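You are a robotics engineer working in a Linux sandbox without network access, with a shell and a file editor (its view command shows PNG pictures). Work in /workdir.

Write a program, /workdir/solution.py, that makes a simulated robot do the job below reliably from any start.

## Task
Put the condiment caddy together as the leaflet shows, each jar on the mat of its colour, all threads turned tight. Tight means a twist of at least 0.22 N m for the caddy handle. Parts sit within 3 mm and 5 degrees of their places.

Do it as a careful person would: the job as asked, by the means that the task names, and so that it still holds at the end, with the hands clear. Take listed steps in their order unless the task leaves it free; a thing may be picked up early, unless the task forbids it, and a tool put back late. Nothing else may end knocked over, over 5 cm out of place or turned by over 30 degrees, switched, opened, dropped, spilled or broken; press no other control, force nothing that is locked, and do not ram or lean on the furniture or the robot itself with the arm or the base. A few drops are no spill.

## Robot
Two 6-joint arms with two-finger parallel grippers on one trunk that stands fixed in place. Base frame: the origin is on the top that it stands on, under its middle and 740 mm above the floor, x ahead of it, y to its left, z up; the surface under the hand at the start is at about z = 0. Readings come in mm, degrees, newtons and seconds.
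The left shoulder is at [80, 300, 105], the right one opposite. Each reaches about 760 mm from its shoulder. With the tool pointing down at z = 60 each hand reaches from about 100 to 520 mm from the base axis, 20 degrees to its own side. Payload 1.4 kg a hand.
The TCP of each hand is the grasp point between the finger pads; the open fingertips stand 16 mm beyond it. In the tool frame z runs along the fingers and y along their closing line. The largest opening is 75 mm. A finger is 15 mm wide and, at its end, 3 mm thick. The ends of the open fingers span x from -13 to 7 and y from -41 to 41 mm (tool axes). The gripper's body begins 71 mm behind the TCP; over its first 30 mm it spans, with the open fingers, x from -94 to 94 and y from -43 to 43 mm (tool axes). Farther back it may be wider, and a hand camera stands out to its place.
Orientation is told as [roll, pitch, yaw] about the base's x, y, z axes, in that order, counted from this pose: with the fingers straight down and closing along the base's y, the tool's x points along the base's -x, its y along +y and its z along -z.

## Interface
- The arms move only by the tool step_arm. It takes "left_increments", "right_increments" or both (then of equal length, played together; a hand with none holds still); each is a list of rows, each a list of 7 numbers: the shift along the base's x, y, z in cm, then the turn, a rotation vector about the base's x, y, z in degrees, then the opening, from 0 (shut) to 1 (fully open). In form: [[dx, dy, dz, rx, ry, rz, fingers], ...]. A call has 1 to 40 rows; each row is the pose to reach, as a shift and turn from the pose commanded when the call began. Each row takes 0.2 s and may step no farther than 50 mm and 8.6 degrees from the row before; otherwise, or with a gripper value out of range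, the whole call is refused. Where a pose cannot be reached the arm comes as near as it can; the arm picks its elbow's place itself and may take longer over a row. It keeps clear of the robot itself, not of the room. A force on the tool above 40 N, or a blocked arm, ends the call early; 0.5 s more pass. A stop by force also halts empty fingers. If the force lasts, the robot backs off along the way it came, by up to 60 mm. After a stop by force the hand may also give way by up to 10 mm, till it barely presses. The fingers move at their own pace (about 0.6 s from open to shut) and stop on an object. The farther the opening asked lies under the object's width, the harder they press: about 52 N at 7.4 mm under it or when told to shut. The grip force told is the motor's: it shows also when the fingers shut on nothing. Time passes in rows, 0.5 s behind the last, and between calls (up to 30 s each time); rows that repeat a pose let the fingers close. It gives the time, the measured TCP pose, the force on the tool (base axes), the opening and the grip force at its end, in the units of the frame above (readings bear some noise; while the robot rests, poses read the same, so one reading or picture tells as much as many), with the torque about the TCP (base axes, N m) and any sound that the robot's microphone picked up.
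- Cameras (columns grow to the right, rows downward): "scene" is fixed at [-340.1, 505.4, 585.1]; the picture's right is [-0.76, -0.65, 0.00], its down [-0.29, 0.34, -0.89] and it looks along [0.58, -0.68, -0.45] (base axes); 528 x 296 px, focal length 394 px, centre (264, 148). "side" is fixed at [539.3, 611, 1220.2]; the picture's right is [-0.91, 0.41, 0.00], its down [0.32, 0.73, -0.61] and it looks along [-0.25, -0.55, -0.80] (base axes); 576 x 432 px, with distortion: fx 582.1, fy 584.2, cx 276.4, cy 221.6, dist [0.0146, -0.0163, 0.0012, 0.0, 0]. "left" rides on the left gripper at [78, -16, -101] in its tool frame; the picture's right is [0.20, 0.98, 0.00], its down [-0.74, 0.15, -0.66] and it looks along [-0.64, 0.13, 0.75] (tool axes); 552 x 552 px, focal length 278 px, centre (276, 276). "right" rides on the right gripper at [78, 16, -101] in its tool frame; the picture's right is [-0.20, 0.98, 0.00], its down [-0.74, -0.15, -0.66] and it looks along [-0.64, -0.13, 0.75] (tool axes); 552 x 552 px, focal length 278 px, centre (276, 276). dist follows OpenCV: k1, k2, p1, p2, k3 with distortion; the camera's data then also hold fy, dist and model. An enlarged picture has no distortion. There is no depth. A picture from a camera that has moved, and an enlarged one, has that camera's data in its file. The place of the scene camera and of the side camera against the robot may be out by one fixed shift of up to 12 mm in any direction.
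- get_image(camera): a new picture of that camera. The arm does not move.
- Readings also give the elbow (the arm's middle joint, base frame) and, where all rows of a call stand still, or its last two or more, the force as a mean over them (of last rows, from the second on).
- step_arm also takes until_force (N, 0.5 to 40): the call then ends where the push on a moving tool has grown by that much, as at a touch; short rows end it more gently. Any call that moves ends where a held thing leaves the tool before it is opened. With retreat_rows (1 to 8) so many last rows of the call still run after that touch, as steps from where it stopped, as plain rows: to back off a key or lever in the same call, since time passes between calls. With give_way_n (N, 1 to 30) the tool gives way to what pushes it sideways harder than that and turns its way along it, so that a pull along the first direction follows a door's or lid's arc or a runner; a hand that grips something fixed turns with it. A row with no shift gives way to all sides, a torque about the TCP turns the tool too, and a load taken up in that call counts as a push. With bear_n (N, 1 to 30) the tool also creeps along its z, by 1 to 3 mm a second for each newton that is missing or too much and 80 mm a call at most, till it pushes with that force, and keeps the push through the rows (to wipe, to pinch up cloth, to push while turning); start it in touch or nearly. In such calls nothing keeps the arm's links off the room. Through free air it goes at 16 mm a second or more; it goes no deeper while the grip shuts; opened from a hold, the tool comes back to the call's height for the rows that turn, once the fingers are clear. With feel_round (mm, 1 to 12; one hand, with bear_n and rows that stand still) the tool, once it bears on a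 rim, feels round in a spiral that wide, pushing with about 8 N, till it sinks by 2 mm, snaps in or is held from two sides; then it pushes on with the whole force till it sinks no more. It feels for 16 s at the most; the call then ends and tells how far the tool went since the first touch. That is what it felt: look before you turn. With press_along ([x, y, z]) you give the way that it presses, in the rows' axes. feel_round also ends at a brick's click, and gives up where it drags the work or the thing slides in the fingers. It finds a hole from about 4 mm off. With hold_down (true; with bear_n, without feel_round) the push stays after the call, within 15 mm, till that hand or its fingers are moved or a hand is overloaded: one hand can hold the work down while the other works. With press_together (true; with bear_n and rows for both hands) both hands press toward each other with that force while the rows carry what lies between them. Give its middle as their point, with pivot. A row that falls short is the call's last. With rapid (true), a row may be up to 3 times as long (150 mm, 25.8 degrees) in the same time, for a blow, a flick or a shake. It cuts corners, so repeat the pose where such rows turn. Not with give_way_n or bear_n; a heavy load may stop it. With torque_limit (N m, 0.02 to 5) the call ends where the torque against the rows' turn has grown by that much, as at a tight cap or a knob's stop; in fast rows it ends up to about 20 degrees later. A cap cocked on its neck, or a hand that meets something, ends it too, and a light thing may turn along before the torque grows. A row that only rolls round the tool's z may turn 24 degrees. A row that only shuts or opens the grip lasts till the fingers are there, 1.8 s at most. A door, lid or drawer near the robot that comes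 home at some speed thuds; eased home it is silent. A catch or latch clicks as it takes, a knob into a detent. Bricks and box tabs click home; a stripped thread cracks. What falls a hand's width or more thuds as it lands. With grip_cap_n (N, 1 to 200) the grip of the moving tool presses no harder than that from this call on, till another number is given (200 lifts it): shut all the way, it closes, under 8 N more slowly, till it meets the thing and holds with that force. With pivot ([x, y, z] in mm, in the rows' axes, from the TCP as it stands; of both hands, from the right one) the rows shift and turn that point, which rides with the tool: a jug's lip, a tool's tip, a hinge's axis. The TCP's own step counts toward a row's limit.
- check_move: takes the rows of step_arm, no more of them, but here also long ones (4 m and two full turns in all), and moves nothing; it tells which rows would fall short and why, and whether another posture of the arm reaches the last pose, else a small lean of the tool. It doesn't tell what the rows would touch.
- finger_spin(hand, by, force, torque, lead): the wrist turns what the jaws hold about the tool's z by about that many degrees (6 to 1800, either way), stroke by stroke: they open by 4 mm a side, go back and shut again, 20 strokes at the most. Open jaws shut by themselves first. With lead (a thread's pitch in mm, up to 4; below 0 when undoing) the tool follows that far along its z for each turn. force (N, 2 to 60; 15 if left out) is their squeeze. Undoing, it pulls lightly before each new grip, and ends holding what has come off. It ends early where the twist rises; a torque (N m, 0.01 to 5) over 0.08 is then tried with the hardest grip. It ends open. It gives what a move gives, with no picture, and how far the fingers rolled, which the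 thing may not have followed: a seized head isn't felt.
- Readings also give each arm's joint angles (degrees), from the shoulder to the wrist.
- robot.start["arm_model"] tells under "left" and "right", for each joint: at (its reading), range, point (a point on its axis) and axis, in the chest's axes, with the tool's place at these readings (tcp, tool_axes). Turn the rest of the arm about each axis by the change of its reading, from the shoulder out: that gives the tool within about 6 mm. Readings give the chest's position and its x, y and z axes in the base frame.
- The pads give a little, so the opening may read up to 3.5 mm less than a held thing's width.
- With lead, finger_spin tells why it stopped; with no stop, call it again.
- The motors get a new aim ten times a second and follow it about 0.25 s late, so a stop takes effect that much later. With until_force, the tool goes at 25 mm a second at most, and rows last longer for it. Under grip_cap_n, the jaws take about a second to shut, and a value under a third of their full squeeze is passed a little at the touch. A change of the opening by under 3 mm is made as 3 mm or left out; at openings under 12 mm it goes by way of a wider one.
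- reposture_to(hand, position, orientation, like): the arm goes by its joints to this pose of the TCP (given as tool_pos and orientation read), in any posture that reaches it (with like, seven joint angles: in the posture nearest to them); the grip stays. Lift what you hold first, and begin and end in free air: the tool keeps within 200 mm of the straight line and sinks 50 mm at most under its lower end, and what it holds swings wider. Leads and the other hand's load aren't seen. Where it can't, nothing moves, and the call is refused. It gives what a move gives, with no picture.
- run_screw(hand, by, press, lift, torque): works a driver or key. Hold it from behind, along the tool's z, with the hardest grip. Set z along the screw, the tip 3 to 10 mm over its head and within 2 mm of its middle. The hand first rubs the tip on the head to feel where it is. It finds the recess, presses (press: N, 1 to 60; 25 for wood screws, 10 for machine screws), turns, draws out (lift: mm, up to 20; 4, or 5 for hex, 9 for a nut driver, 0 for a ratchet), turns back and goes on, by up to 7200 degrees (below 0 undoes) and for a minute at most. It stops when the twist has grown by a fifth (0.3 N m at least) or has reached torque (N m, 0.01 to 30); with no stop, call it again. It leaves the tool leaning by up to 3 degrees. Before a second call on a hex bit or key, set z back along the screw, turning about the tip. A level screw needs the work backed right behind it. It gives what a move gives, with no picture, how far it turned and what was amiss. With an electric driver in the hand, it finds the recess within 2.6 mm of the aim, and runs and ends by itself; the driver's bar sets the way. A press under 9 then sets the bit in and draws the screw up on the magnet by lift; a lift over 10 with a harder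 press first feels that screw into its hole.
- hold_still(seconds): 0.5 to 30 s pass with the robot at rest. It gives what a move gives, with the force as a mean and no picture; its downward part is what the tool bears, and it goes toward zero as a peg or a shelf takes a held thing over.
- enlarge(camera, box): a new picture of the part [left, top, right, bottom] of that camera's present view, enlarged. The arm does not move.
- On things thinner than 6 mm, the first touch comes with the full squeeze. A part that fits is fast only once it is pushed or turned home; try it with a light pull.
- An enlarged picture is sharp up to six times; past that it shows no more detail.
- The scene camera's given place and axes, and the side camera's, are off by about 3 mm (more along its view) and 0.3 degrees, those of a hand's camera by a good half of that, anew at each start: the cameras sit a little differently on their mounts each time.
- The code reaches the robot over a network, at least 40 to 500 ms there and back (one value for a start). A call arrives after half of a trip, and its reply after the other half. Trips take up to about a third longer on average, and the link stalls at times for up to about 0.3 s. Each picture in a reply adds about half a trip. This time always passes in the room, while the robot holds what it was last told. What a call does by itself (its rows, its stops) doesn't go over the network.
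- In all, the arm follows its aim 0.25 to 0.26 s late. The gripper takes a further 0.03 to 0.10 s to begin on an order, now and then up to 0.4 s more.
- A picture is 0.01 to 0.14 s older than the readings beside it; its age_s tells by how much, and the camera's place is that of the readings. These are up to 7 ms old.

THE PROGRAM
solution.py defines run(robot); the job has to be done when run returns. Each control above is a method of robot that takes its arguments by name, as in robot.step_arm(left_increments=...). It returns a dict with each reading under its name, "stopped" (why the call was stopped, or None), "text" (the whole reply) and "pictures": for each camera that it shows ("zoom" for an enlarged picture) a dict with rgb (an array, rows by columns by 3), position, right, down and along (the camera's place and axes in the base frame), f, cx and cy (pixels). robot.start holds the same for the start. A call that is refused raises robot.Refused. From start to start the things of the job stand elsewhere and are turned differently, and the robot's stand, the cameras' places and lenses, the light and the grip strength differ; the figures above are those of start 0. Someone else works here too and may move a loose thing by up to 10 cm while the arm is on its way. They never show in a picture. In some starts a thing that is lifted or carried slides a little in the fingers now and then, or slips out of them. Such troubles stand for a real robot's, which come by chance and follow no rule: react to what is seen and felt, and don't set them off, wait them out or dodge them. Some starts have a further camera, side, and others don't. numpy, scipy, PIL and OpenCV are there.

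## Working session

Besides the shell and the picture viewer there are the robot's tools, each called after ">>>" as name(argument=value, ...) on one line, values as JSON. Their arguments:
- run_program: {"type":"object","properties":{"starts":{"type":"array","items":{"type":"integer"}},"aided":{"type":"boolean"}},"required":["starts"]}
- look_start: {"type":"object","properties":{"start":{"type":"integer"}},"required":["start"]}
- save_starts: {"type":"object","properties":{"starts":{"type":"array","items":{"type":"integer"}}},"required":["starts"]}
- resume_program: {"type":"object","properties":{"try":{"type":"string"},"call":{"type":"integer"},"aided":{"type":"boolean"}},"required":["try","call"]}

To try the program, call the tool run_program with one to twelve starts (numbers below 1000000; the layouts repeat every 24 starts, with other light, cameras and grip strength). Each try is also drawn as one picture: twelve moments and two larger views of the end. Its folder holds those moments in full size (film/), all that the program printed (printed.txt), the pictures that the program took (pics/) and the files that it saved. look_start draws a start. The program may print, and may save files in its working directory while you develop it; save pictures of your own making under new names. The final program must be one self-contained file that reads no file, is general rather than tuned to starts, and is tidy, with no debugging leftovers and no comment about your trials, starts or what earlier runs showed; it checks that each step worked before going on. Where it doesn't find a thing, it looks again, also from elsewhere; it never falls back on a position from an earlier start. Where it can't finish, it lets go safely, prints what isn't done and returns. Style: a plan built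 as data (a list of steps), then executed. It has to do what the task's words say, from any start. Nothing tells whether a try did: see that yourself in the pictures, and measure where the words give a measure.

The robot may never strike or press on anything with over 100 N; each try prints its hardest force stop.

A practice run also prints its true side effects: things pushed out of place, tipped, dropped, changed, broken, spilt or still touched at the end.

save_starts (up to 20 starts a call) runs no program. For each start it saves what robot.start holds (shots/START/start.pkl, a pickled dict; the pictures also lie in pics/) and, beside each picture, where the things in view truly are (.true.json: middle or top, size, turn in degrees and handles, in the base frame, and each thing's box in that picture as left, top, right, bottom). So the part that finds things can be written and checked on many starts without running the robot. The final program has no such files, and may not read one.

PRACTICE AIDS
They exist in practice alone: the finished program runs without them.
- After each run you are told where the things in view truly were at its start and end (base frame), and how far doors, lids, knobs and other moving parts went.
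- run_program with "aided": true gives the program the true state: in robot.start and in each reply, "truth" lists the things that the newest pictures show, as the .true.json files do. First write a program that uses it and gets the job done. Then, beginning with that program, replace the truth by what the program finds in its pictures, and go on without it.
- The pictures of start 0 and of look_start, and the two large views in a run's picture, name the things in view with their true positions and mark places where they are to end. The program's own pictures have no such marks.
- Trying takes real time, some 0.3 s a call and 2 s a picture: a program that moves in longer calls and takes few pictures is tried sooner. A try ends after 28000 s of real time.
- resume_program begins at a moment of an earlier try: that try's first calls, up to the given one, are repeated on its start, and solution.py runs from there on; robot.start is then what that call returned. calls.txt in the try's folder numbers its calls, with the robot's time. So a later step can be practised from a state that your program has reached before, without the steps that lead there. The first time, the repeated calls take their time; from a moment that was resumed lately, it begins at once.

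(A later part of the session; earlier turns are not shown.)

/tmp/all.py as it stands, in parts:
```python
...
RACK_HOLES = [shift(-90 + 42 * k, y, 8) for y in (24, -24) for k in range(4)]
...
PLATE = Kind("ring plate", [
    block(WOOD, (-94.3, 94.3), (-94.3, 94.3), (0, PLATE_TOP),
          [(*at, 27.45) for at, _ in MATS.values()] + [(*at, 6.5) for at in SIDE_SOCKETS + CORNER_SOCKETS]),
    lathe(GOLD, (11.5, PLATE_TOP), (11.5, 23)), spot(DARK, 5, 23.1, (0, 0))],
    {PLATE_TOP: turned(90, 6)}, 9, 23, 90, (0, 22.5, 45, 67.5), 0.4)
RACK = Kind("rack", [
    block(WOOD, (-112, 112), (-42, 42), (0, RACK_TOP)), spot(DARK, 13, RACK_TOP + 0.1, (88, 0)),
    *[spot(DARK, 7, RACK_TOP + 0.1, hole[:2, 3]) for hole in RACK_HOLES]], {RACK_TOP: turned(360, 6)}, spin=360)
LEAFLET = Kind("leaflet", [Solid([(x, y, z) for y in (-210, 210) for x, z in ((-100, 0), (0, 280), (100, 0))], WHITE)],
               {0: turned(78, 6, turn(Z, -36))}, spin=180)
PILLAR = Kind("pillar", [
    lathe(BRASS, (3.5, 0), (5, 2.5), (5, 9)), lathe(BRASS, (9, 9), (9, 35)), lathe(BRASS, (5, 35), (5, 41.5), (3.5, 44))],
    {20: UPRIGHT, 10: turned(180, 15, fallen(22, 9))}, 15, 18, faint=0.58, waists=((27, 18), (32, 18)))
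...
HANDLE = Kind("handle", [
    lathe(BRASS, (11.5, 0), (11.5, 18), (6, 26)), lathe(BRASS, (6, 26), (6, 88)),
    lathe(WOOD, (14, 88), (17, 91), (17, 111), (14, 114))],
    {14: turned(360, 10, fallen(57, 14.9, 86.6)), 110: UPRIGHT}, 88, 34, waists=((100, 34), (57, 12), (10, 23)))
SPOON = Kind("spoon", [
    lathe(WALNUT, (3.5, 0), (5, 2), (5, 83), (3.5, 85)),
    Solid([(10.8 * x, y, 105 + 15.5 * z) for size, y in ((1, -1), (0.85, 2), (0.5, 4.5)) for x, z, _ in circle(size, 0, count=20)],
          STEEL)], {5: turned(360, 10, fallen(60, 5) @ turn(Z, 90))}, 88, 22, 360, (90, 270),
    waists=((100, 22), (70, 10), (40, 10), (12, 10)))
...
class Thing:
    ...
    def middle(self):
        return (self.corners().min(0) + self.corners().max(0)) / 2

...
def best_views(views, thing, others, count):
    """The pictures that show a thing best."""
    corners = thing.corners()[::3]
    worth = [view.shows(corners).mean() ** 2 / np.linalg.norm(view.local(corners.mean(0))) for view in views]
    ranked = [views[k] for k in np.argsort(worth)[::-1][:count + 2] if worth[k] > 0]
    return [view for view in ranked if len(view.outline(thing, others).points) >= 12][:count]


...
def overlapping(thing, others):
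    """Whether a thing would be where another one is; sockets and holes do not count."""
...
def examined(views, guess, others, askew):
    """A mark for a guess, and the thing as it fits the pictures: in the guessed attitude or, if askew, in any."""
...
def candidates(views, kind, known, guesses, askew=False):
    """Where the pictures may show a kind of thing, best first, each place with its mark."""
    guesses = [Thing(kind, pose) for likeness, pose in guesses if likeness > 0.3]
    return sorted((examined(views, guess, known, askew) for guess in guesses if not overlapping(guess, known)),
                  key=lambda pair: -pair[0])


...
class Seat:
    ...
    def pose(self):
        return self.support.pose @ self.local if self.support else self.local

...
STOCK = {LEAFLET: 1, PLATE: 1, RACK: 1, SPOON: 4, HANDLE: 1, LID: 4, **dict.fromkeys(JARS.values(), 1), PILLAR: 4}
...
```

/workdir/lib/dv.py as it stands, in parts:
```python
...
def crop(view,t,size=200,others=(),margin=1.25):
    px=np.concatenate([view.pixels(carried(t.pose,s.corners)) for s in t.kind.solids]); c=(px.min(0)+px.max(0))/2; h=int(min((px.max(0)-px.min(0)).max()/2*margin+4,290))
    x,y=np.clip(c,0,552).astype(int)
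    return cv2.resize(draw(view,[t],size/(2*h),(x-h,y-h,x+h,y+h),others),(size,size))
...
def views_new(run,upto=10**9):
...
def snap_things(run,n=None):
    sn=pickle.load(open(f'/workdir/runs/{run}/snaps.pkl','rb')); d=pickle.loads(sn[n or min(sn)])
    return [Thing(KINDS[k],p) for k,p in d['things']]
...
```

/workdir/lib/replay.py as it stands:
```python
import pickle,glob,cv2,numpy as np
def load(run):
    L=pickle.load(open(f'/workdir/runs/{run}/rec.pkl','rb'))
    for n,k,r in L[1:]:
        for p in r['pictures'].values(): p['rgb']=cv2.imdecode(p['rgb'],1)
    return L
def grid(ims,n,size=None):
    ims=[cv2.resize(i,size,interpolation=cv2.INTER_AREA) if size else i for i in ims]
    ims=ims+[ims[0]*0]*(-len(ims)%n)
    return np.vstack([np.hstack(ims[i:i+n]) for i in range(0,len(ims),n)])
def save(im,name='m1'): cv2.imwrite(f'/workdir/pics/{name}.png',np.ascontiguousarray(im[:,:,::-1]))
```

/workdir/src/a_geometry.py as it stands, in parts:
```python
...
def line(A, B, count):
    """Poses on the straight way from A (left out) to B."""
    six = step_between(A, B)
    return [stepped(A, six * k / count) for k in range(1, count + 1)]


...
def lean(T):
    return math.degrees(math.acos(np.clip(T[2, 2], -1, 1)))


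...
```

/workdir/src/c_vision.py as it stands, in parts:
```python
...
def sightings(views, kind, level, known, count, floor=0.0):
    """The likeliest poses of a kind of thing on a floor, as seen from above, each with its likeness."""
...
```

```bash
cd /workdir && cat dev/rec.py dev/full.py dev/stress.py build.sh; cat lib/find2.py lib/drops.py lib/lg.sh; ls cases | head -80; ls runs
```

```text
# ---- dev only
import pickle, time, traceback, os, sys
np.set_printoptions(precision=1, suppress=True, linewidth=170)
EV=[]; REC=[None]; JOB=[None]
def ev(*a, show=False):
    s=f'[{REC[0].n}] '+' '.join(str(x) for x in a); EV.append(s)
    if show: print(s)
KINDS={k.name:k for k in [BASE,PLATE,RACK,HANDLE,LID,PILLAR,SPOON,LEAFLET,*JARS.values()]}
SEENT=[]
def watch(truth):
    held=[a.load.pose[:2,3] for a in (JOB[0].arms if JOB[0] else []) if a.load]
    for t in truth or []:
        c=np.array(t['centre'],float)
        if not any(n==t['name'] and np.linalg.norm(c-p)<8 for n,p in SEENT):
            if sum(n==t['name'] for n,p in SEENT)>=(4 if t['name'] in('brass pillar','jar lid','condiment spoon') else 1) and not any(np.linalg.norm(c[:2]-h)<45 for h in held): ev('TRUTHMOVE',t['name'],c,t.get('tilt'))
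            SEENT.append((t['name'],c))
_ji=Job.__init__
def _j(s,r):
    _ji(s,r); JOB[0]=s
Job.__init__=_j
class Rec:
    def __init__(s, robot, n=0):
        s.r=robot; s.start=robot.start; s.Refused=robot.Refused; s.log={n:('start',{},robot.start)}; s.n=n; s.fits=[]; REC[0]=s; s.truth=robot.start.get('truth'); s.snaps={}; s.t=0; s.spent=0
    def __getattr__(s,name):
        def f(**k):
            s.n+=1; t=time.time()
            r=getattr(s.r,name)(**k); s.spent+=time.time()-t
            c=dict(r); c['pictures']={n:{**p,'rgb':cv2.imencode('.jpg',p['rgb'][:,:,::-1],[1,97,cv2.IMWRITE_JPEG_SAMPLING_FACTOR,cv2.IMWRITE_JPEG_SAMPLING_FACTOR_444])[1]} for n,p in r.get('pictures',{}).items()}
            watch(r.get('truth')); s.truth=r.get('truth') or s.truth; s.t=r.get('t',s.t)
            s.log[s.n]=(name,k,c); s.last=r
            if r.get('stopped') or 'sound' in r['text'] or 'reach' in r['text']: ev('NOTE',r.get('stopped'),[l for l in r['text'].split('\n') if not l.startswith(('left','right','chest','t:'))],show=bool(r.get('stopped')) and len(k)==1)
            return r
        return f
    def dump(s):
        pickle.dump(s.log,open('rec.pkl','wb')); pickle.dump(s.fits,open('fits.pkl','wb')); pickle.dump(s.snaps,open('snaps.pkl','wb')); open('log.txt','w').write('\n'.join(EV)+'\n')
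def snap(job,label):
    ix=lambda t: job.things.index(t) if t in job.things else None
    REC[0].snaps[REC[0].n]=pickle.dumps(dict(label=label,things=[(t.kind.name,t.pose) for t in job.things],caddy=[ix(t) for t in job.caddy],
        arms=[{**{k:v for k,v in a.__dict__.items() if k not in('robot','load')},'load':ix(a.load)} for a in job.arms]))
    ev('SNAP',label,'t=%.0f'%REC[0].t)
def restore(robot,run,n):
    d=pickle.loads(pickle.load(open(f'/workdir/runs/{run}/snaps.pkl','rb'))[n]); start=robot.start
    robot=Rec(robot,n); robot.start=pickle.load(open('/workdir/shots/0/start.pkl','rb')); job=Job(robot); JOB[0]=job
    job.things=[Thing(KINDS[k],p) for k,p in d['things']]; job.caddy=[job.things[i] for i in d['caddy']]
    for a,s in zip(job.arms,d['arms']):
        a.__dict__.update(s); a.errors=np.insert(a.errors,12,[0,0]) if len(a.errors)==18 else a.errors; a.load=None if s['load'] is None else job.things[s['load']]
        if 'left_tool_pos' in start: a.read(start)
    return robot,job,d['label']
TN={'ring plate':'ring plate','pillar':'brass pillar','lid':'jar lid','spoon':'condiment spoon','base':'caddy base','red jar':'chilli flake jar','white jar':'sugar jar','brown jar':'fish sauce jar'}
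def vs_truth(kind,pose):
    tr=[t for t in REC[0].truth or [] if t['name']==TN.get(kind.name)]
    if not tr: return ''
    c=carried(pose,np.concatenate([s.corners for s in kind.solids])); c=(c.min(0)+c.max(0))/2
    o=min(tr,key=lambda o:np.linalg.norm(c-o['centre'])); d=c-o['centre']
    return f"err {d} tilt {o['tilt']}"+(f" yaw {wrapped(heading(pose[:3,0])-o['yaw'],kind.spin):.0f}" if kind.spin!=ROUND else '') if np.linalg.norm(d)<40 else 'err ?'
_vi=View.__init__
def _view(s,arm,p):
    _vi(s,arm,p); s.n=REC[0].n; s.width=arm.width
View.__init__=_view
_refit=refit; QUIET=[True]
def refit(v,thing,others,spread,fr,spans):
    r=_refit(v,thing,others,spread,fr,spans); held=thing is v.arm.load
    REC[0].fits.append(dict(n=v.n,arm=v.arm.name,camera=v.camera,kind=thing.kind.name,prior=thing.pose,pose=r.pose,q=r.quality,held=held,tool=v.arm.tool_at(v.q),others=[(o.kind.name,o.pose) for o in others]))
    ev(f'  fit#{len(REC[0].fits)-1}',thing.kind.name,'held' if held else '','q%.2f'%r.quality,'moved',as_six(inverse(fr)@r.pose@inverse(thing.pose)@fr),'at',r.pose[:3,3],vs_truth(thing.kind,r.pose))
    return r
_rh=Bench.refresh_hold
def _r(s,v,j):
    a=v.arm; h=a.hold; p=a.load.pose; _rh(s,v,j); EV[-1]+=' | '+('taken' if np.allclose(a.load.pose,REC[0].fits[-1]['pose']) else f'STEADY {step_between(p,a.load.pose)} '+vs_truth(a.load.kind,a.load.pose))
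Bench.refresh_hold=_r
_play=Arm.play
def _p(s,joints,openings=None,**o):
    r=_play(s,joints,openings,**o)
    if not QUIET[0] or r:
        ev('   ',s.name[0],len(joints),'rows',o or '','at',s.tool[:3,3],'miss',step_between(s.tool_at(joints[-1]),s.tool),'F',s.force,'T',s.torque*100,'w%.1f'%s.width,r or '')
    return r
Arm.play=_p
_choose=Job.choose
def _c(s,step,seat):
    c=_choose(s,step,seat); a=c.arm
    ev('CARRY',step.text,a.name[0],'%.1f'%c.cost,c.take[:2,3].round(),polar(a,c.take@inverse(c.hold))[[1,3,4,5]].round(),polar(a,c.seat.pose@inverse(c.hold))[[1,3,4,5]].round(),'' if c.seat.support is s.caddy[0] else f'spot {c.seat.pose[:2,3].round()}')
    return c
Job.choose=_c
_conf=Bench.confirmed
def _cf(s,t):
    r=_conf(s,t); ev('confirm',t.kind.name,t.pose[:3,3],r); return r
Bench.confirmed=_cf
_ts=Bench.take_stock
def _t(s,views,*a,**k):
    _ts(s,views,*a,**k); ev('stock',len(views),'views; missing',[k.name for k in STOCK if s.missing(k)])
    if not a:
        for t in (s.loose() if k else s.things): ev('   ',t.kind.name,t.pose[:3,3],round(heading(t.pose[:3,0])),round(lean(t.pose)),vs_truth(t.kind,t.pose))
Bench.take_stock=_t
_ti=Trouble.__init__
def _tr(s,*a):
    _ti(s,*a); ev('TROUBLE',*a)
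Trouble.__init__=_tr
_do=Job.do
def _d(s,step):
    QUIET[0]=False; snap(s,step.text); return _do(s,step)
Job.do=_d
_ci=Crank.__init__
def _cr(s,*a):
    _ci(s,*a); ev('CRANK',s.low,s.high)
Crank.__init__=_cr
_put=Job.put
def _pt(s,arm,seat):
    _put(s,arm,seat); snap(s,'put')
Job.put=_pt
def guarded(robot,f):
    t=time.time(); c=time.process_time()
    try: f()
    except Exception: ev(traceback.format_exc()[-(60 if "SystemError" in traceback.format_exc() else 500):],show=True)
    ev('END real %.0f calls %.0f cpu %.0f sim %.0f'%(time.time()-t,robot.spent,time.process_time()-c,robot.t),show=True); robot.dump()
_run=run
def run(robot):
    robot=Rec(robot)
    guarded(robot,lambda:_run(robot))
import random
RNG=[None]; DROP={'armed':False}
_play2=Arm.play
def _p2(s,joints,openings=None,**o):
    if s.load and DROP['armed'] and not o and openings is None:
        if DROP['rows']<len(joints):
            k=DROP['rows']; DROP['armed']=False; j=list(joints[:k+2]); w=min(s.width+8,75); t=s.load
            _play2(s,j,[0]*max(k-1,0)+[w]*(len(j)-max(k-1,0))); s.grip(w); s.grip(0)
            ev('DROPPED',t.kind.name,'from',t.pose[:3,3],'rel base',(inverse(JOB[0].caddy[0].pose)@t.pose)[:2,3].round(),'w%.0f'%s.width)
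            b=inverse(JOB[0].caddy[0].pose); known=[carried(x.pose,np.concatenate([q.corners for q in x.kind.solids])) for x in JOB[0].others(t)]; known=[(c.min(0)+c.max(0))/2 for c in known]
            for x in REC[0].truth or []:
                if min(np.linalg.norm(c-x['centre']) for c in known)>9: ev('LANDED',x['name'],x['centre'],'rel',carried(b,x['centre']).round(),'tilt',x['tilt'])
            snap(JOB[0],'dropped'); raise Trouble('dropped')
        DROP['rows']-=len(joints)
    return _play2(s,joints,openings,**o)
Arm.play=_p2
def stress(job,steps,chance):
    global TRIES; TRIES=6; failed=[]
    for step in steps:
        if step.kind is LID and step.text[11:] in failed: continue
        DROP.update(armed=RNG[0].random()<chance(step),rows=RNG[0].randrange(6,34))
        try: job.do(step)
        except Trouble as e:
            ev('FAILED',step.text,show=True); failed.append(step.text); DROP['armed']=False; job.withdraw()
            if step.kind in (PILLAR,PLATE) or len(failed)>1: break
    DROP['armed']=False; job.withdraw()
def run(robot):
    robot=Rec(robot); job=Job(robot); RNG[0]=random.Random(int(robot.start['left_tool_pos'][0]*10)+SEED)
    import builtins
    def f():
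        job.get_bearings(); stress(job,PLAN,CHANCE)
    globals()['print']=lambda *a: builtins.print(*a) if a[0].startswith('[') and 'NOTE' not in a[0] else None
    guarded(robot,f)
SEED=0
CHANCE=lambda step: 0.25 if step.kind is PILLAR else 0.6
#!/bin/bash
cd /workdir; cat src/*.py > solution.py; if [ -n "$1" ]; then cat dev/rec.py "$@" >> solution.py; fi; python3 -m py_compile solution.py
from drops import *
FLOORS=(0,12,26,40,55)
def run(name):
    job,lost,V,tr=case(name); kind=lost.kind; t0=time.time()
    V=V[:4]+[v for v in V[4:] if abs(v.q[5])>95 and abs(abs(v.q[4])-25)<3][:20]
    G=[g for floor in FLOORS for level in kind.rests for g in sightings(V,kind,level,job.things,4,floor)]; t1=time.time()
    R=candidates(V,kind,job.things,G,True); out=[]; seen=[]
    for m,t in R:
        if m>0.1 and all(np.linalg.norm(t.middle()-s)>8 for s in seen):
            seen.append(t.middle()); out.append(('T' if tr and np.linalg.norm(t.middle()-tr['centre'])<12 else 'f')+'%.2f'%m+str(t.middle().round().astype(int))+'l%d'%lean(t.pose))
    print(name[4:],kind.name[:5],tr and tr['tilt'],len(V),'v %.0f+%.0fs'%(t1-t0,time.time()-t1),*out[:3],flush=True)
if __name__=='__main__':
    N=[n for n in names() if any(a in n for a in sys.argv[2:])]
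    for n in N[int(sys.argv[1])::2]: run(n)
from dv import *
import re,os
TN={'ring plate':'ring plate','pillar':'brass pillar','lid':'jar lid','spoon':'condiment spoon','red jar':'chilli flake jar','white jar':'sugar jar','brown jar':'fish sauce jar'}
def build(run,span=70):
    """cases of a stress run, as small pickles"""
    L=pickle.load(open(f'/workdir/runs/{run}/rec.pkl','rb')); sn=pickle.load(open(f'/workdir/runs/{run}/snaps.pkl','rb'))
    log=open(f'/workdir/runs/{run}/log.txt').read()
    for n,s in sn.items():
        d=pickle.loads(s)
        if d['label']!='dropped': continue
        k=[a['load'] for a in d['arms'] if a['load'] is not None][0]
        ends=[int(m) for m in re.findall(r'\[(\d+)\] (?:CARRY|TROUBLE no|FAILED)',log) if int(m)>n]
        end=ends[0] if ends else max(L)
        state=None; shots=[]; truth=[]
        for m in range(n,end+1):
            r=L[m][2]
            if 'left_tool_pos' in r: state={a:b for a,b in r.items() if a not in('pictures','truth','text')}
            for c,p in r['pictures'].items(): shots.append((m,c,p,state))
            for t in r.get('truth') or []:
                if m>n+1: truth=[x for x in truth if np.linalg.norm(np.subtract(x['centre'],t['centre']))>8]+[t]
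        os.makedirs('/workdir/cases',exist_ok=True)
        pickle.dump(dict(snap=d,k=k,shots=shots,truth=truth),open(f'/workdir/cases/{run}_{n}.pkl','wb'))
def case(name):
    c=pickle.load(open(f'/workdir/cases/{name}.pkl','rb')); d=c['snap']
    job=Job(Fake(c['shots'][0][3])); job.things=[Thing(KINDS[k],p) for k,p in d['things']]; job.caddy=[job.things[i] for i in d['caddy']]
    for a,s in zip(job.arms,d['arms']): a.errors=s['errors']
    lost=job.things.pop(c['k']); V=[]
    for m,cam,p,state in c['shots']:
        a=job.arms[cam=='right']; a.read(state); v=View(a,{**p,'rgb':cv2.imdecode(p['rgb'],1)[:,:,::-1]}); v.n=m; V.append(v)
    tr=[t for t in c['truth'] if t['name']==TN.get(lost.kind.name) and all(np.linalg.norm(o.middle()-t['centre'])>9 for o in job.things if o.kind is lost.kind)]
    return job,lost,V,(tr[0] if tr else None)
def names(): return sorted(os.path.basename(f)[:-4] for f in glob.glob('/workdir/cases/*.pkl'))
if __name__=='__main__':
    for r in sys.argv[1:]: build(os.path.basename(r))
lg () 
{ 
    awk -F'[][]' -v a=$2 -v b=$3 '$2>=a && $2<=b' runs/$1/log.txt | cut -c1-${4:-185}
}
026_start24_185.pkl
026_start24_220.pkl
026_start24_251.pkl
026_start24_366.pkl
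026_start24_540.pkl
026_start25_96.pkl
026_start26_235.pkl
026_start27_101.pkl
026_start27_142.pkl
026_start28_192.pkl
026_start28_248.pkl
026_start28_280.pkl
026_start28_352.pkl
026_start28_403.pkl
026_start28_452.pkl
026_start28_500.pkl
026_start28_651.pkl
026_start30_240.pkl
026_start30_97.pkl
026_start33_180.pkl
026_start33_224.pkl
026_start33_258.pkl
026_start33_293.pkl
026_start33_324.pkl
026_start33_463.pkl
026_start33_518.pkl
026_start34_128.pkl
026_start34_231.pkl
026_start34_336.pkl
026_start34_371.pkl
026_start34_403.pkl
026_start34_443.pkl
026_start34_537.pkl
026_start34_582.pkl
002_start1
003_start0
004_start0
005_start0
006_start1
006_start2
006_start4
006_start6
007_start0
008_start0
009_start7
010_start7
011_start0
011_start3
011_start7
011_start8
012_start0
013_start0
014_start0
014_start3
014_start8
015_start0
016_start0
017_start0
018_start0
019_start0
020_start0
021_start0
022_start0
022_start1
022_start10
022_start11
022_start2
022_start3
022_start4
022_start5
022_start6
022_start7
022_start8
022_start9
023_start1
023_start5
023_start7
023_start9
024_start9
025_start0
025_start10
025_start11
025_start4
025_start5
025_start6
025_start8
025_start9
026_start24
026_start25
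026_start26
026_start27
026_start28
026_start30
026_start33
026_start34
027_start9
028_start9
```

View /workdir/start0/pics/000_side.png

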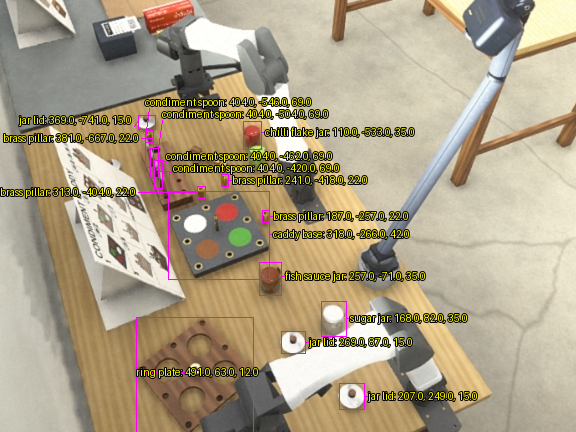

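```bash
cd /workdir; cat lib/dv.py; cat o.sh both.sh; ls lib
```

```text
import sys,pickle,json,time; sys.path.insert(0,'/workdir/lib')
import glob
from replay import *
import types
S=types.ModuleType('S'); sys.modules['S']=S
exec(compile(''.join(open(f).read() for f in sorted(glob.glob('/workdir/src/*.py'))),'/tmp/all.py','exec'),S.__dict__)
open('/tmp/all.py','w').write(''.join(open(f).read() for f in sorted(glob.glob('/workdir/src/*.py'))))
globals().update({k:v for k,v in S.__dict__.items() if not k.startswith('__')})
np.set_printoptions(precision=1,suppress=True,linewidth=170)
def pad(e): return np.insert(e,12,[0,0]) if len(e)==18 else e
class Fake:
    def __init__(s,start): s.start=start
def views_of(run):
    L=load(run); r=Fake(L[0][2]); arms={n:Arm(r,n) for n in SIDES}; V=[]
    for n,k,rep in L[1:]:
        if 'left_tool_pos' in rep:
            for a in arms.values(): a.read(rep)
        for c,p in rep['pictures'].items():
            if c in arms: V.append(View(arms[c],p))
    return arms,V,L
def draw(view,items,scale=1,box=None,others=(),mask=False):
    im=np.clip(view.rgb,0,255).astype(np.uint8)
    if mask: im=(im*(0.75+0.25*view.clear[...,None])).astype(np.uint8); im[...,2]=np.where(view.clear<1,np.minimum(im[...,2].astype(int)+40,255),im[...,2])
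    x0,y0,x1,y1=box or (0,0,552,552)
    im=cv2.resize(np.pad(im,((300,300),(300,300),(0,0)))[y0+300:y1+300,x0+300:x1+300],None,fx=scale,fy=scale,interpolation=cv2.INTER_CUBIC)
    for t in items:
        o=view.outline(t,[x for x in list(items)+list(others) if x is not t])
        for p in (view.pixels(carried(t.pose,o.points))-(x0,y0))*scale: cv2.circle(im,(int(p[0]),int(p[1])),1 if scale>2 else 0,(255,0,255) if scale>1 else (0,0,255),-1)
    return im
def crop(view,t,size=200,others=(),margin=1.25):
    px=np.concatenate([view.pixels(carried(t.pose,s.corners)) for s in t.kind.solids]); c=(px.min(0)+px.max(0))/2; h=int(min((px.max(0)-px.min(0)).max()/2*margin+4,290))
    x,y=np.clip(c,0,552).astype(int)
    return cv2.resize(draw(view,[t],size/(2*h),(x-h,y-h,x+h,y+h),others),(size,size))
def truth_of(st):
    out=[]
    for c in ('side','scene','left','right'):
        try: th=json.load(open(f'/workdir/shots/{st}/pics/000_{c}.true.json'))['things']
        except Exception: continue
        for t in th:
            if not any(t['centre']==o['centre'] for o in out): out.append(t)
    return out
def near_truth(tr,t):
    c=carried(t.pose,np.concatenate([s.corners for s in t.kind.solids])); c=(c.min(0)+c.max(0))/2
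    o=min(tr,key=lambda o:np.hypot(*(c[:2]-o['centre'][:2]))); d=c[:2]-o['centre'][:2]
    return f"{o['name'][:14]} {d}" if np.hypot(*d)<25 else f'? {c[:2]}'
def calibrated(run):
    arms,V,L=views_of(run); arms=list(arms.values())
    import os
    f=f'/tmp/cal_{run}.pkl'
    if not os.path.exists(f):
        recs=[base_record(v,r) for v in V for r in [base_in(v)] if r]
        B=calibrate(arms,recs); pickle.dump((B,[a.errors for a in arms]),open(f,'wb'))
    B,E=pickle.load(open(f,'rb'))
    for a,e in zip(arms,E): a.errors=e
    for v in V: v.camera=v.camera_with(v.arm.errors)
    return arms,V,Thing(BASE,B)
KINDS={k.name:k for k in [BASE,PLATE,RACK,HANDLE,LID,PILLAR,SPOON,LEAFLET,*JARS.values()]}
_cache={}
def fit_view(run,i):
    if run not in _cache: _cache[run]=(pickle.load(open(f'/workdir/runs/{run}/rec.pkl','rb')),pickle.load(open(f'/workdir/runs/{run}/fits.pkl','rb')))
    L,F=_cache[run]; f=F[i]; n=f['n']; p=dict(L[n][2]['pictures'][f['arm']]); p['rgb']=cv2.imdecode(p['rgb'],1)[:,:,::-1]
    while 'left_tool_pos' not in L[n][2]: n-=1
    a=Arm(Fake(L[n][2]),f['arm']); v=View(a,p); v.camera=f['camera']; v.tool=f['tool']
    return v,Thing(KINDS[f['kind']],f['pose']),[Thing(KINDS[k],p) for k,p in f['others']],f
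def show_fits(run,ids,size=330,cols=5,margin=1.3):
    ims=[]
    for i in ids:
        v,t,o,f=fit_view(run,i); im=crop(v,t,size,o,margin); cv2.putText(im,f"{i} q{f['q']:.2f}",(3,14),0,.5,(0,255,255)); ims.append(im)
    save(grid(ims,cols))

def views_new(run,upto=10**9):
    L=pickle.load(open(f'/workdir/runs/{run}/rec.pkl','rb')); r=Fake(L[min(L)][2]); arms={n:Arm(r,n) for n in SIDES}; V=[]
    sn=pickle.load(open(f'/workdir/runs/{run}/snaps.pkl','rb'))
    if sn:
        for a,s in zip(arms.values(),pickle.loads(sn[min(sn)])['arms']): a.errors=pad(s['errors'])
    for n in sorted(L)[1:]:
        if n>upto: break
        rep=L[n][2]
        if 'left_tool_pos' in rep:
            for a in arms.values(): a.read(rep)
        for c,p in rep['pictures'].items():
            if c in arms: v=View(arms[c],{**p,'rgb':cv2.imdecode(p['rgb'],1)[:,:,::-1]}); v.n=n; v.tool=arms[c].tool; V.append(v)
    return arms,V,L
def snap_things(run,n=None):
    sn=pickle.load(open(f'/workdir/runs/{run}/snaps.pkl','rb')); d=pickle.loads(sn[n or min(sn)])
    return [Thing(KINDS[k],p) for k,p in d['things']]
def rectified(view,pose,ur=(-20,20),vr=(0,130),s=6,facing=True,step=5):
    """the plane through a thing's axis"""
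    up=pose[:3,2]; u=pose[:3,0]
    if facing: u=unit(np.cross(pose[:3,3]-view.camera[:3,3],up))
    us,vs=np.meshgrid(np.arange(ur[0],ur[1],1/s),np.arange(vr[1],vr[0],-1/s))
    im=np.clip(cv2.remap(view.rgb,(view.pixels(pose[:3,3]+us[...,None]*u+vs[...,None]*up)-0.5).astype(np.float32),None,cv2.INTER_CUBIC),0,255).astype(np.uint8); g=im.copy()
    for a in range(int(np.ceil(ur[0]/step))*step,ur[1],step):
        x=int(round((a-ur[0])*s)); cv2.line(g,(x,0),(x,9999),(0,0,255),1)
    for a in range(int(np.ceil(vr[0]/step))*step,vr[1],step):
        y=int(round((vr[1]-a)*s)); cv2.line(g,(0,y),(9999,y),(0,0,255),1)
        if a%(2*step)==0: cv2.putText(im,str(a),(0,y-2),0,0.4,(255,0,0),1)
    return cv2.addWeighted(im,0.8,g,0.2,0)
def pics(run,ns):
    L=pickle.load(open(f'/workdir/runs/{run}/rec.pkl','rb'))
    return [cv2.imdecode(p['rgb'],1)[:,:,::-1] for n in ns for p in L[n][2]['pictures'].values()]
#!/bin/bash
# offline script runner
cd /workdir; PYTHONPATH=$PYTHONPATH:/workdir/lib timeout ${T:-550} python3 "$@"
#!/bin/bash
s=$1; shift; (./o.sh $s 0 "$@" > /tmp/o1 2>&1 & ./o.sh $s 1 "$@" > /tmp/o2 2>&1; wait); cat /tmp/o1 /tmp/o2
calev.py
calfit.py
calfit2.py
calfit3.py
calprep.py
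depthev.py
dims.py
drops.py
dryall.py
dv.py
ed.py
find1.py
find2.py
fric.py
kin.py
lg.sh
meas.py
mv.py
offplan.py
posefit.py
posefit2.py
reachmap.py
replay.py
slides.py
stock.py
tt.py
vis0.py
```

```bash
cd /workdir && cat lib/stock.py; cat lib/ed.py; grep -n "SNAP pillar 1\|confirm\|stock" runs/025_start*/log.txt | awk -F: '{print $1, $3}' | head -60 | cut -c1-150
```

```text
import sys; sys.path.insert(0,'/workdir/lib')
from dv import *
def get(run):
    if int(run[:3])<14:
        arms,V,base=calibrated(run); return V,base
    sn=pickle.load(open(f'/workdir/runs/{run}/snaps.pkl','rb')); arms,V,L=views_new(run,min(sn)); return V[:32],snap_things(run)[0]
for run in sys.argv[1:]:
    V,base=get(run); st=int(run.split('start')[1])%24; tr=truth_of(st) if st<12 else []; things=[base]; t0=time.time(); out=[]
    for kind in STOCK:
        n=0; line=[]
        for m,t in candidates(V,kind,things,STOCK[kind]):
            if overlapping(t,things): continue
            if n<STOCK[kind] and m>POSSIBLE: things.append(t); n+=1; line.append('%.2f%s'%(m,'' if '?' not in near_truth(tr,t) else '?'))
            else: line.append('(%.2f)'%m); break
        out.append(kind.name[:5]+' '+' '.join(line)+(' MISSING' if n<STOCK[kind] else ''))
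    print(run,len(V),'%.0fs'%(time.time()-t0),' | '.join(out),flush=True)
def sub(f,a,b):
    f='/workdir/src/'+f if '/' not in f else f
    s=open(f).read(); assert s.count(a)>=1,(f,a); open(f,'w').write(s.replace(a,b))
runs/025_start0/log.txt [45] stock 20 views; missing ['handle', 'lid', 'green jar', 'brown jar', 'red jar', 'white jar', 'pillar']
runs/025_start0/log.txt [75] confirm handle [ 213.8 -472.3   13.4] True
runs/025_start0/log.txt [79] confirm green jar [ 127.5 -449.5    1.4] True
runs/025_start0/log.txt [83] confirm brown jar [255.8 -69.5   1.6] True
runs/025_start0/log.txt [87] confirm red jar [ 109.3 -532.3    2. ] True
runs/025_start0/log.txt [87] stock 32 views; missing []
runs/025_start0/log.txt [87] SNAP pillar 1 t=191
runs/025_start0/log.txt [299] confirm lid [ 366.2 -218.6   90. ] True
runs/025_start0/log.txt [299] stock 3 views; missing []
runs/025_start0/log.txt [499] confirm handle [282.4  28.2  10.4] True
runs/025_start0/log.txt [499] stock 3 views; missing []
runs/025_start10/log.txt [45] stock 20 views; missing ['handle', 'lid', 'green jar', 'brown jar', 'red jar', 'white jar', 'pillar']
runs/025_start10/log.txt [75] confirm green jar [ 314.1 -736.1    3.8] True
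runs/025_start10/log.txt [79] confirm brown jar [  75.6 -113.1    2.4] True
runs/025_start10/log.txt [83] confirm red jar [ 235.9 -560.4    1.8] True
runs/025_start10/log.txt [83] stock 32 views; missing []
runs/025_start10/log.txt [83] SNAP pillar 1 t=214
runs/025_start11/log.txt [45] stock 20 views; missing ['handle', 'lid', 'green jar', 'brown jar', 'red jar', 'white jar', 'pillar']
runs/025_start11/log.txt [75] confirm handle [  24.1 -546.3   12.6] True
runs/025_start11/log.txt [79] confirm green jar [ 435.6 -257.2    3.5] True
runs/025_start11/log.txt [84] confirm brown jar [177.9 194.2   1. ] True
runs/025_start11/log.txt [89] confirm red jar [ 467.7 -507.9    3.8] True
runs/025_start11/log.txt [89] stock 32 views; missing []
runs/025_start11/log.txt [89] SNAP pillar 1 t=208
runs/025_start11/log.txt [379] confirm spoon [ 339.4 -501.1    8.4] False
runs/025_start11/log.txt [379] stock 3 views; missing ['spoon']
runs/025_start11/log.txt [425] confirm spoon [ 198.3 -282.2   62.3] True
runs/025_start11/log.txt [425] stock 20 views; missing []
runs/025_start11/log.txt [447] confirm spoon [ 389.4 -536.8    8.4] True
runs/025_start11/log.txt [451] confirm spoon [ 393.9 -577.7    8.5] True
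runs/025_start11/log.txt [455] confirm spoon [ 379.6 -451.8    8.2] True
runs/025_start11/log.txt [459] confirm spoon [ 198.6 -281.9   63. ] True
runs/025_start11/log.txt [459] stock 9 views; missing []
runs/025_start11/log.txt [475] confirm spoon [ 389.2 -536.9    8.5] True
runs/025_start11/log.txt [479] confirm spoon [ 393.9 -578.8    9.3] True
runs/025_start11/log.txt [483] confirm spoon [ 379.  -452.3    8.3] True
runs/025_start11/log.txt [487] confirm spoon [ 198.4 -282.6   63.6] True
runs/025_start11/log.txt [487] stock 6 views; missing []
runs/025_start11/log.txt [503] confirm spoon [ 380.9 -452.9    9.1] True
runs/025_start11/log.txt [507] confirm spoon [ 394.  -578.7    9.5] True
runs/025_start11/log.txt [511] confirm spoon [ 390.8 -535.8    8.6] True
runs/025_start11/log.txt [515] confirm spoon [ 198.6 -282.3   63.1] True
runs/025_start11/log.txt [515] stock 6 views; missing []
runs/025_start11/log.txt [537] confirm spoon [ 389.6 -537.     9.3] True
runs/025_start11/log.txt [541] confirm spoon [ 393.7 -578.8    9.6] True
runs/025_start11/log.txt [545] confirm spoon [ 381.2 -451.5    9.2] True
runs/025_start11/log.txt [549] confirm spoon [ 198.4 -282.2   63.4] True
runs/025_start11/log.txt [549] stock 9 views; missing []
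runs/025_start11/log.txt [565] confirm spoon [ 380.4 -453.2    8.8] True
runs/025_start11/log.txt [569] confirm spoon [ 394.1 -578.5    9. ] True
runs/025_start11/log.txt [573] confirm spoon [ 390.2 -536.1    9.5] True
runs/025_start11/log.txt [577] confirm spoon [ 198.4 -282.6   62.9] True
runs/025_start11/log.txt [577] stock 6 views; missing []
runs/025_start11/log.txt [599] confirm spoon [ 390.4 -536.7    9.5] True
runs/025_start11/log.txt [603] confirm spoon [ 378.6 -452.6    9. ] True
runs/025_start11/log.txt [607] confirm spoon [ 394.9 -578.9    9.2] True
runs/025_start11/log.txt [611] confirm spoon [ 198.2 -282.2   63.7] True
runs/025_start11/log.txt [611] stock 9 views; missing []
runs/025_start11/log.txt [627] confirm spoon [ 395.2 -578.1    9.1] True
runs/025_start11/log.txt [631] confirm spoon [ 379.2 -452.1    9.1] True
```

```bash
cd /workdir && cat > lib/stock.py <<'EOF'
from dv import *
def get(run):
    sn=pickle.load(open(f'/workdir/runs/{run}/snaps.pkl','rb')); arms,V,L=views_new(run,min(sn)); return V[:32],snap_things(run)
RUNS=['025_start0','026_start25','026_start26','026_start27','025_start4','025_start5','025_start6','022_start7','025_start8','026_start33','025_start10','025_start11','025_start9','026_start34']
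for run in RUNS[int(sys.argv[1])::2]:
    V,T=get(run); things=[T[0]]; t0=time.time(); out=[]
    for kind in STOCK:
        n=0; line=[]; W=V[:20] if kind in (LEAFLET,PLATE,RACK,SPOON) else V
        G=[g for level in kind.rests for g in sightings(W,kind,level,things,STOCK[kind]+3)]
        G+=[(0.8,r.pose@h) for r in things if r.kind is RACK and kind is SPOON for h in RACK_HOLES]
        for m,t in candidates(W,kind,things,G):
            if overlapping(t,things): continue
            ok=any(o.kind is kind and np.linalg.norm(o.middle()-t.middle())<(40 if kind is LEAFLET else 10) for o in T)
            if n<STOCK[kind]: things.append(t); n+=1; line.append('%02d%s'%(m*100,'' if ok else '?'))
            else: line.append('(%02d%s)'%(m*100,'!' if ok else '')); break
        out.append(kind.name[:3]+' '+' '.join(line)+(' MISSING' if n<STOCK[kind] else ''))
    print(run,'%.0fs'%(time.time()-t0),'|'.join(out),flush=True)
EOF
./both.sh lib/stock.py
```

```text
025_start0 64s lea 37 (08)|rin 47|rac 65|spo 58 56 56 54 (25)|han 66 (10)|lid 74 74 74 69 (21)|gre 48 (07)|bro 52|red 48|whi 49|pil 71 65 62 56 (16)
026_start26 66s lea 49 (14)|rin 64|rac 65|spo 63 60 60 59 (22)|han 72 (26)|lid 74 74 74 74 (13)|gre 64 (13)|bro 54|red 52 (36)|whi 44|pil 73 73 63 50? (39)
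025_start4 63s lea 39 (12)|rin 69 (06)|rac 62|spo 56 55 52 52 (14)|han 23? (17)|lid 74 74 70 70 (40)|gre 58 (00)|bro 57|red 52|whi 52|pil 72 70 60 56 (43)
025_start6 60s lea 39 (10)|rin 39 (06)|rac 67|spo 65 64 60 60 (25)|han 71 (20)|lid 74 74 74 74 (22)|gre 55 (02)|bro 52|red 51 (39)|whi 46 (24)|pil 67 64 51 47 (40)
025_start8 57s lea 43 (12)|rin 61|rac 64|spo 57 57 55 52 (25)|han 68 (16)|lid 74 74 70 68 (14)|gre 59 (04)|bro 56|red 50|whi 50|pil 72 72 67 67
025_start10 64s lea 37 (07)|rin 66|rac 62|spo 60 56 53 51 (21)|han 69 (21)|lid 74 74 74 66 (22)|gre 62|bro 62|red 59|whi 61|pil 69 68 55 54 (04)
025_start9 57s lea 47? (11)|rin 51|rac 66|spo 64 59 57 55 (19)|han 71 (36)|lid 74 74 74 74 (45)|gre 51 (11)|bro 54|red 56 (33)|whi 43 (03)|pil 69 65 59 49 (43)
026_start25 64s lea 48 (22)|rin 64|rac 66|spo 56 56 55 54 (14)|han 72 (02)|lid 74 74 74 73 (08)|gre 60|bro 53|red 56|whi 41|pil 72 71 70 68 (25)
026_start27 68s lea 43 (10)|rin 56 (04)|rac 66|spo 58 57 55 49 (17)|han 71 (02)|lid 74 74 74 73 (19)|gre 59|bro 56|red 56|whi 43|pil 74 72 67 62 (21)
025_start5 58s lea 38 (06)|rin 49 (05)|rac 60|spo 60 56 56 54 (17)|han 61 (16)|lid 74 74 74 73 (08)|gre 52 (02)|bro 39|red 55|whi 50|pil 67 65 65 58 (20)
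022_start7 58s lea 34 (13)|rin 49|rac 53|spo 56 54 52 45 (24)|han 60 (17)|lid 74 74 73 72 (39)|gre 63|bro 51|red 51|whi 45|pil 72 71 71 66 (26)
026_start33 56s lea 46 (13)|rin 45|rac 66|spo 62 58 58 54 (18)|han 71 (20)|lid 74 74 74 74 (34)|gre 55 (09)|bro 57|red 56 (33)|whi 44|pil 72 67 63 58 (40)
025_start11 64s lea 40 (05)|rin 49|rac 62|spo 53 50 47 42 (24)|han 61 (22)|lid 74 74 74 73 (28)|gre 53|bro 58|red 54|whi 38|pil 75 73 64 64 (02)
026_start34 58s lea 31 (06)|rin 64|rac 62|spo 59 57 53 53 (16)|han 70 (24)|lid 74 74 74 71 (20)|gre 63|bro 61|red 57|whi 56|pil 67 67 55 53 (08)
```

```bash
cd /workdir && cat > /tmp/a.py <<'EOF'
from dv import *
def get(run):
    sn=pickle.load(open(f'/workdir/runs/{run}/snaps.pkl','rb')); arms,V,L=views_new(run,min(sn)); return V[:32],snap_things(run)
ims=[]
for run,kind in (('026_start26',PILLAR),('025_start4',HANDLE)):
    V,T=get(run); things=[t for t in T if t.kind is not kind]
    print([(t.middle(),lean(t.pose)) for t in T if t.kind is kind])
    G=[g for level in kind.rests for g in sightings(V,kind,level,things,STOCK[kind]+3)]
    print([(round(float(l),2),p[:3,3]) for l,p in G])
    R=candidates(V,kind,things,G)
    print([(round(m,2),t.middle(),round(lean(t.pose))) for m,t in R])
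    for t in [t for t in T if t.kind is kind]:
        if min(np.linalg.norm(t.middle()-c.middle()) for m,c in R[:STOCK[kind]])>10:
            print('truth',t.middle(),examined(V,t,things,False)[0])
            ims+=[crop(v,t,200,things,2) for v in best_views(V,t,things,5)]
    t=R[STOCK[kind]-1][1]; ims+=[crop(v,t,200,things,2) for v in best_views(V,t,things,5)]
save(grid(ims,5))
EOF
./o.sh /tmp/a.py
```

```text
[(array([345.2, 288.6,  21.8]), 0.023093673248115808), (array([451.4,  33.2,  22.2]), 0.0339405210353675), (array([ 452.6, -179.7,   21.7]), 0.02888206524858338), (array([ 225.3, -331.3,   21.9]), 0.009200053277547474)]
[(0.56, array([ 214., -668.,    0.])), (0.55, array([ 460., -185.,    0.])), (0.54, array([460.,  31.,   0.])), (0.54, array([ 85., 163.,   0.])), (0.53, array([349., 301.,   0.])), (0.53, array([ 184., -665.,    0.])), (0.51, array([ 154., -668.,    0.])), (0.55, array([ 124.3, -670.7,    9. ])), (0.54, array([ 220.3, -676.7,    9. ])), (0.53, array([ 124.6, -722.6,    9. ])), (0.52, array([ 120., -671.,    9.])), (0.51, array([476.1,  20. ,   9. ])), (0.5, array([ 472.6, -197.6,    9. ])), (0.49, array([ 196.3, -673.7,    9. ]))]
[(0.74, array([345.7, 289.2,  21.5]), 0), (0.73, array([451. ,  33.3,  22.1]), 0), (0.65, array([ 452.9, -180. ,   22. ]), 0), (0.51, array([ 209.7, -671.4,   21.9]), 0), (0.43, array([463.7,  29. ,   9.4]), 90), (0.39, array([ 174.4, -672.7,    9.1]), 90), (0.38, array([ 196.1, -672.7,    8.9]), 90), (0.35, array([ 183. , -669.7,   22. ]), 0), (0.34, array([  98.6, -665.2,    8.8]), 90), (0.31, array([ 146.1, -668.3,    8.7]), 90), (0.31, array([ 459.1, -186.5,    9.2]), 90), (0.28, array([ 156.2, -668. ,   22. ]), 0), (0.25, array([ 108.2, -708.8,    8.9]), 90)]
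truth [ 225.3 -331.3   21.9] 0.6623390710578775
[(array([ 438.7, -261.5,   20.5]), 86.3951333182388)]
[(0.58, array([ 386. , -253.1,   11.5])), (0.46, array([ 462.9, -260. ,   11.5])), (0.42, array([143.3, 599.4,  11.5])), (0.41, array([150.5, 512.5,  11.5])), (0.55, array([ 40., 532.,   0.])), (0.5, array([241., 436.,   0.])), (0.5, array([484., 259.,   0.])), (0.5, array([ 391., -221.,    0.]))]
[(0.23, array([ 39.9, 533.8,  57.2]), 0), (0.17, array([ 405.4, -258.1,   19.5]), 87), (0.16, array([ 94.7, 541.2,  17.8]), 87), (0.07, array([ 94.6, 564.7,  17.4]), 87), (0.06, array([482.1, 259.2,  56.7]), 0), (0.0, array([ 442.2, -265.4,   17.5]), 87), (0.0, array([241., 436.,  57.]), 0), (0.0, array([ 391., -221.,   57.]), 0)]
truth [ 438.7 -261.5   20.5] 0.0
```

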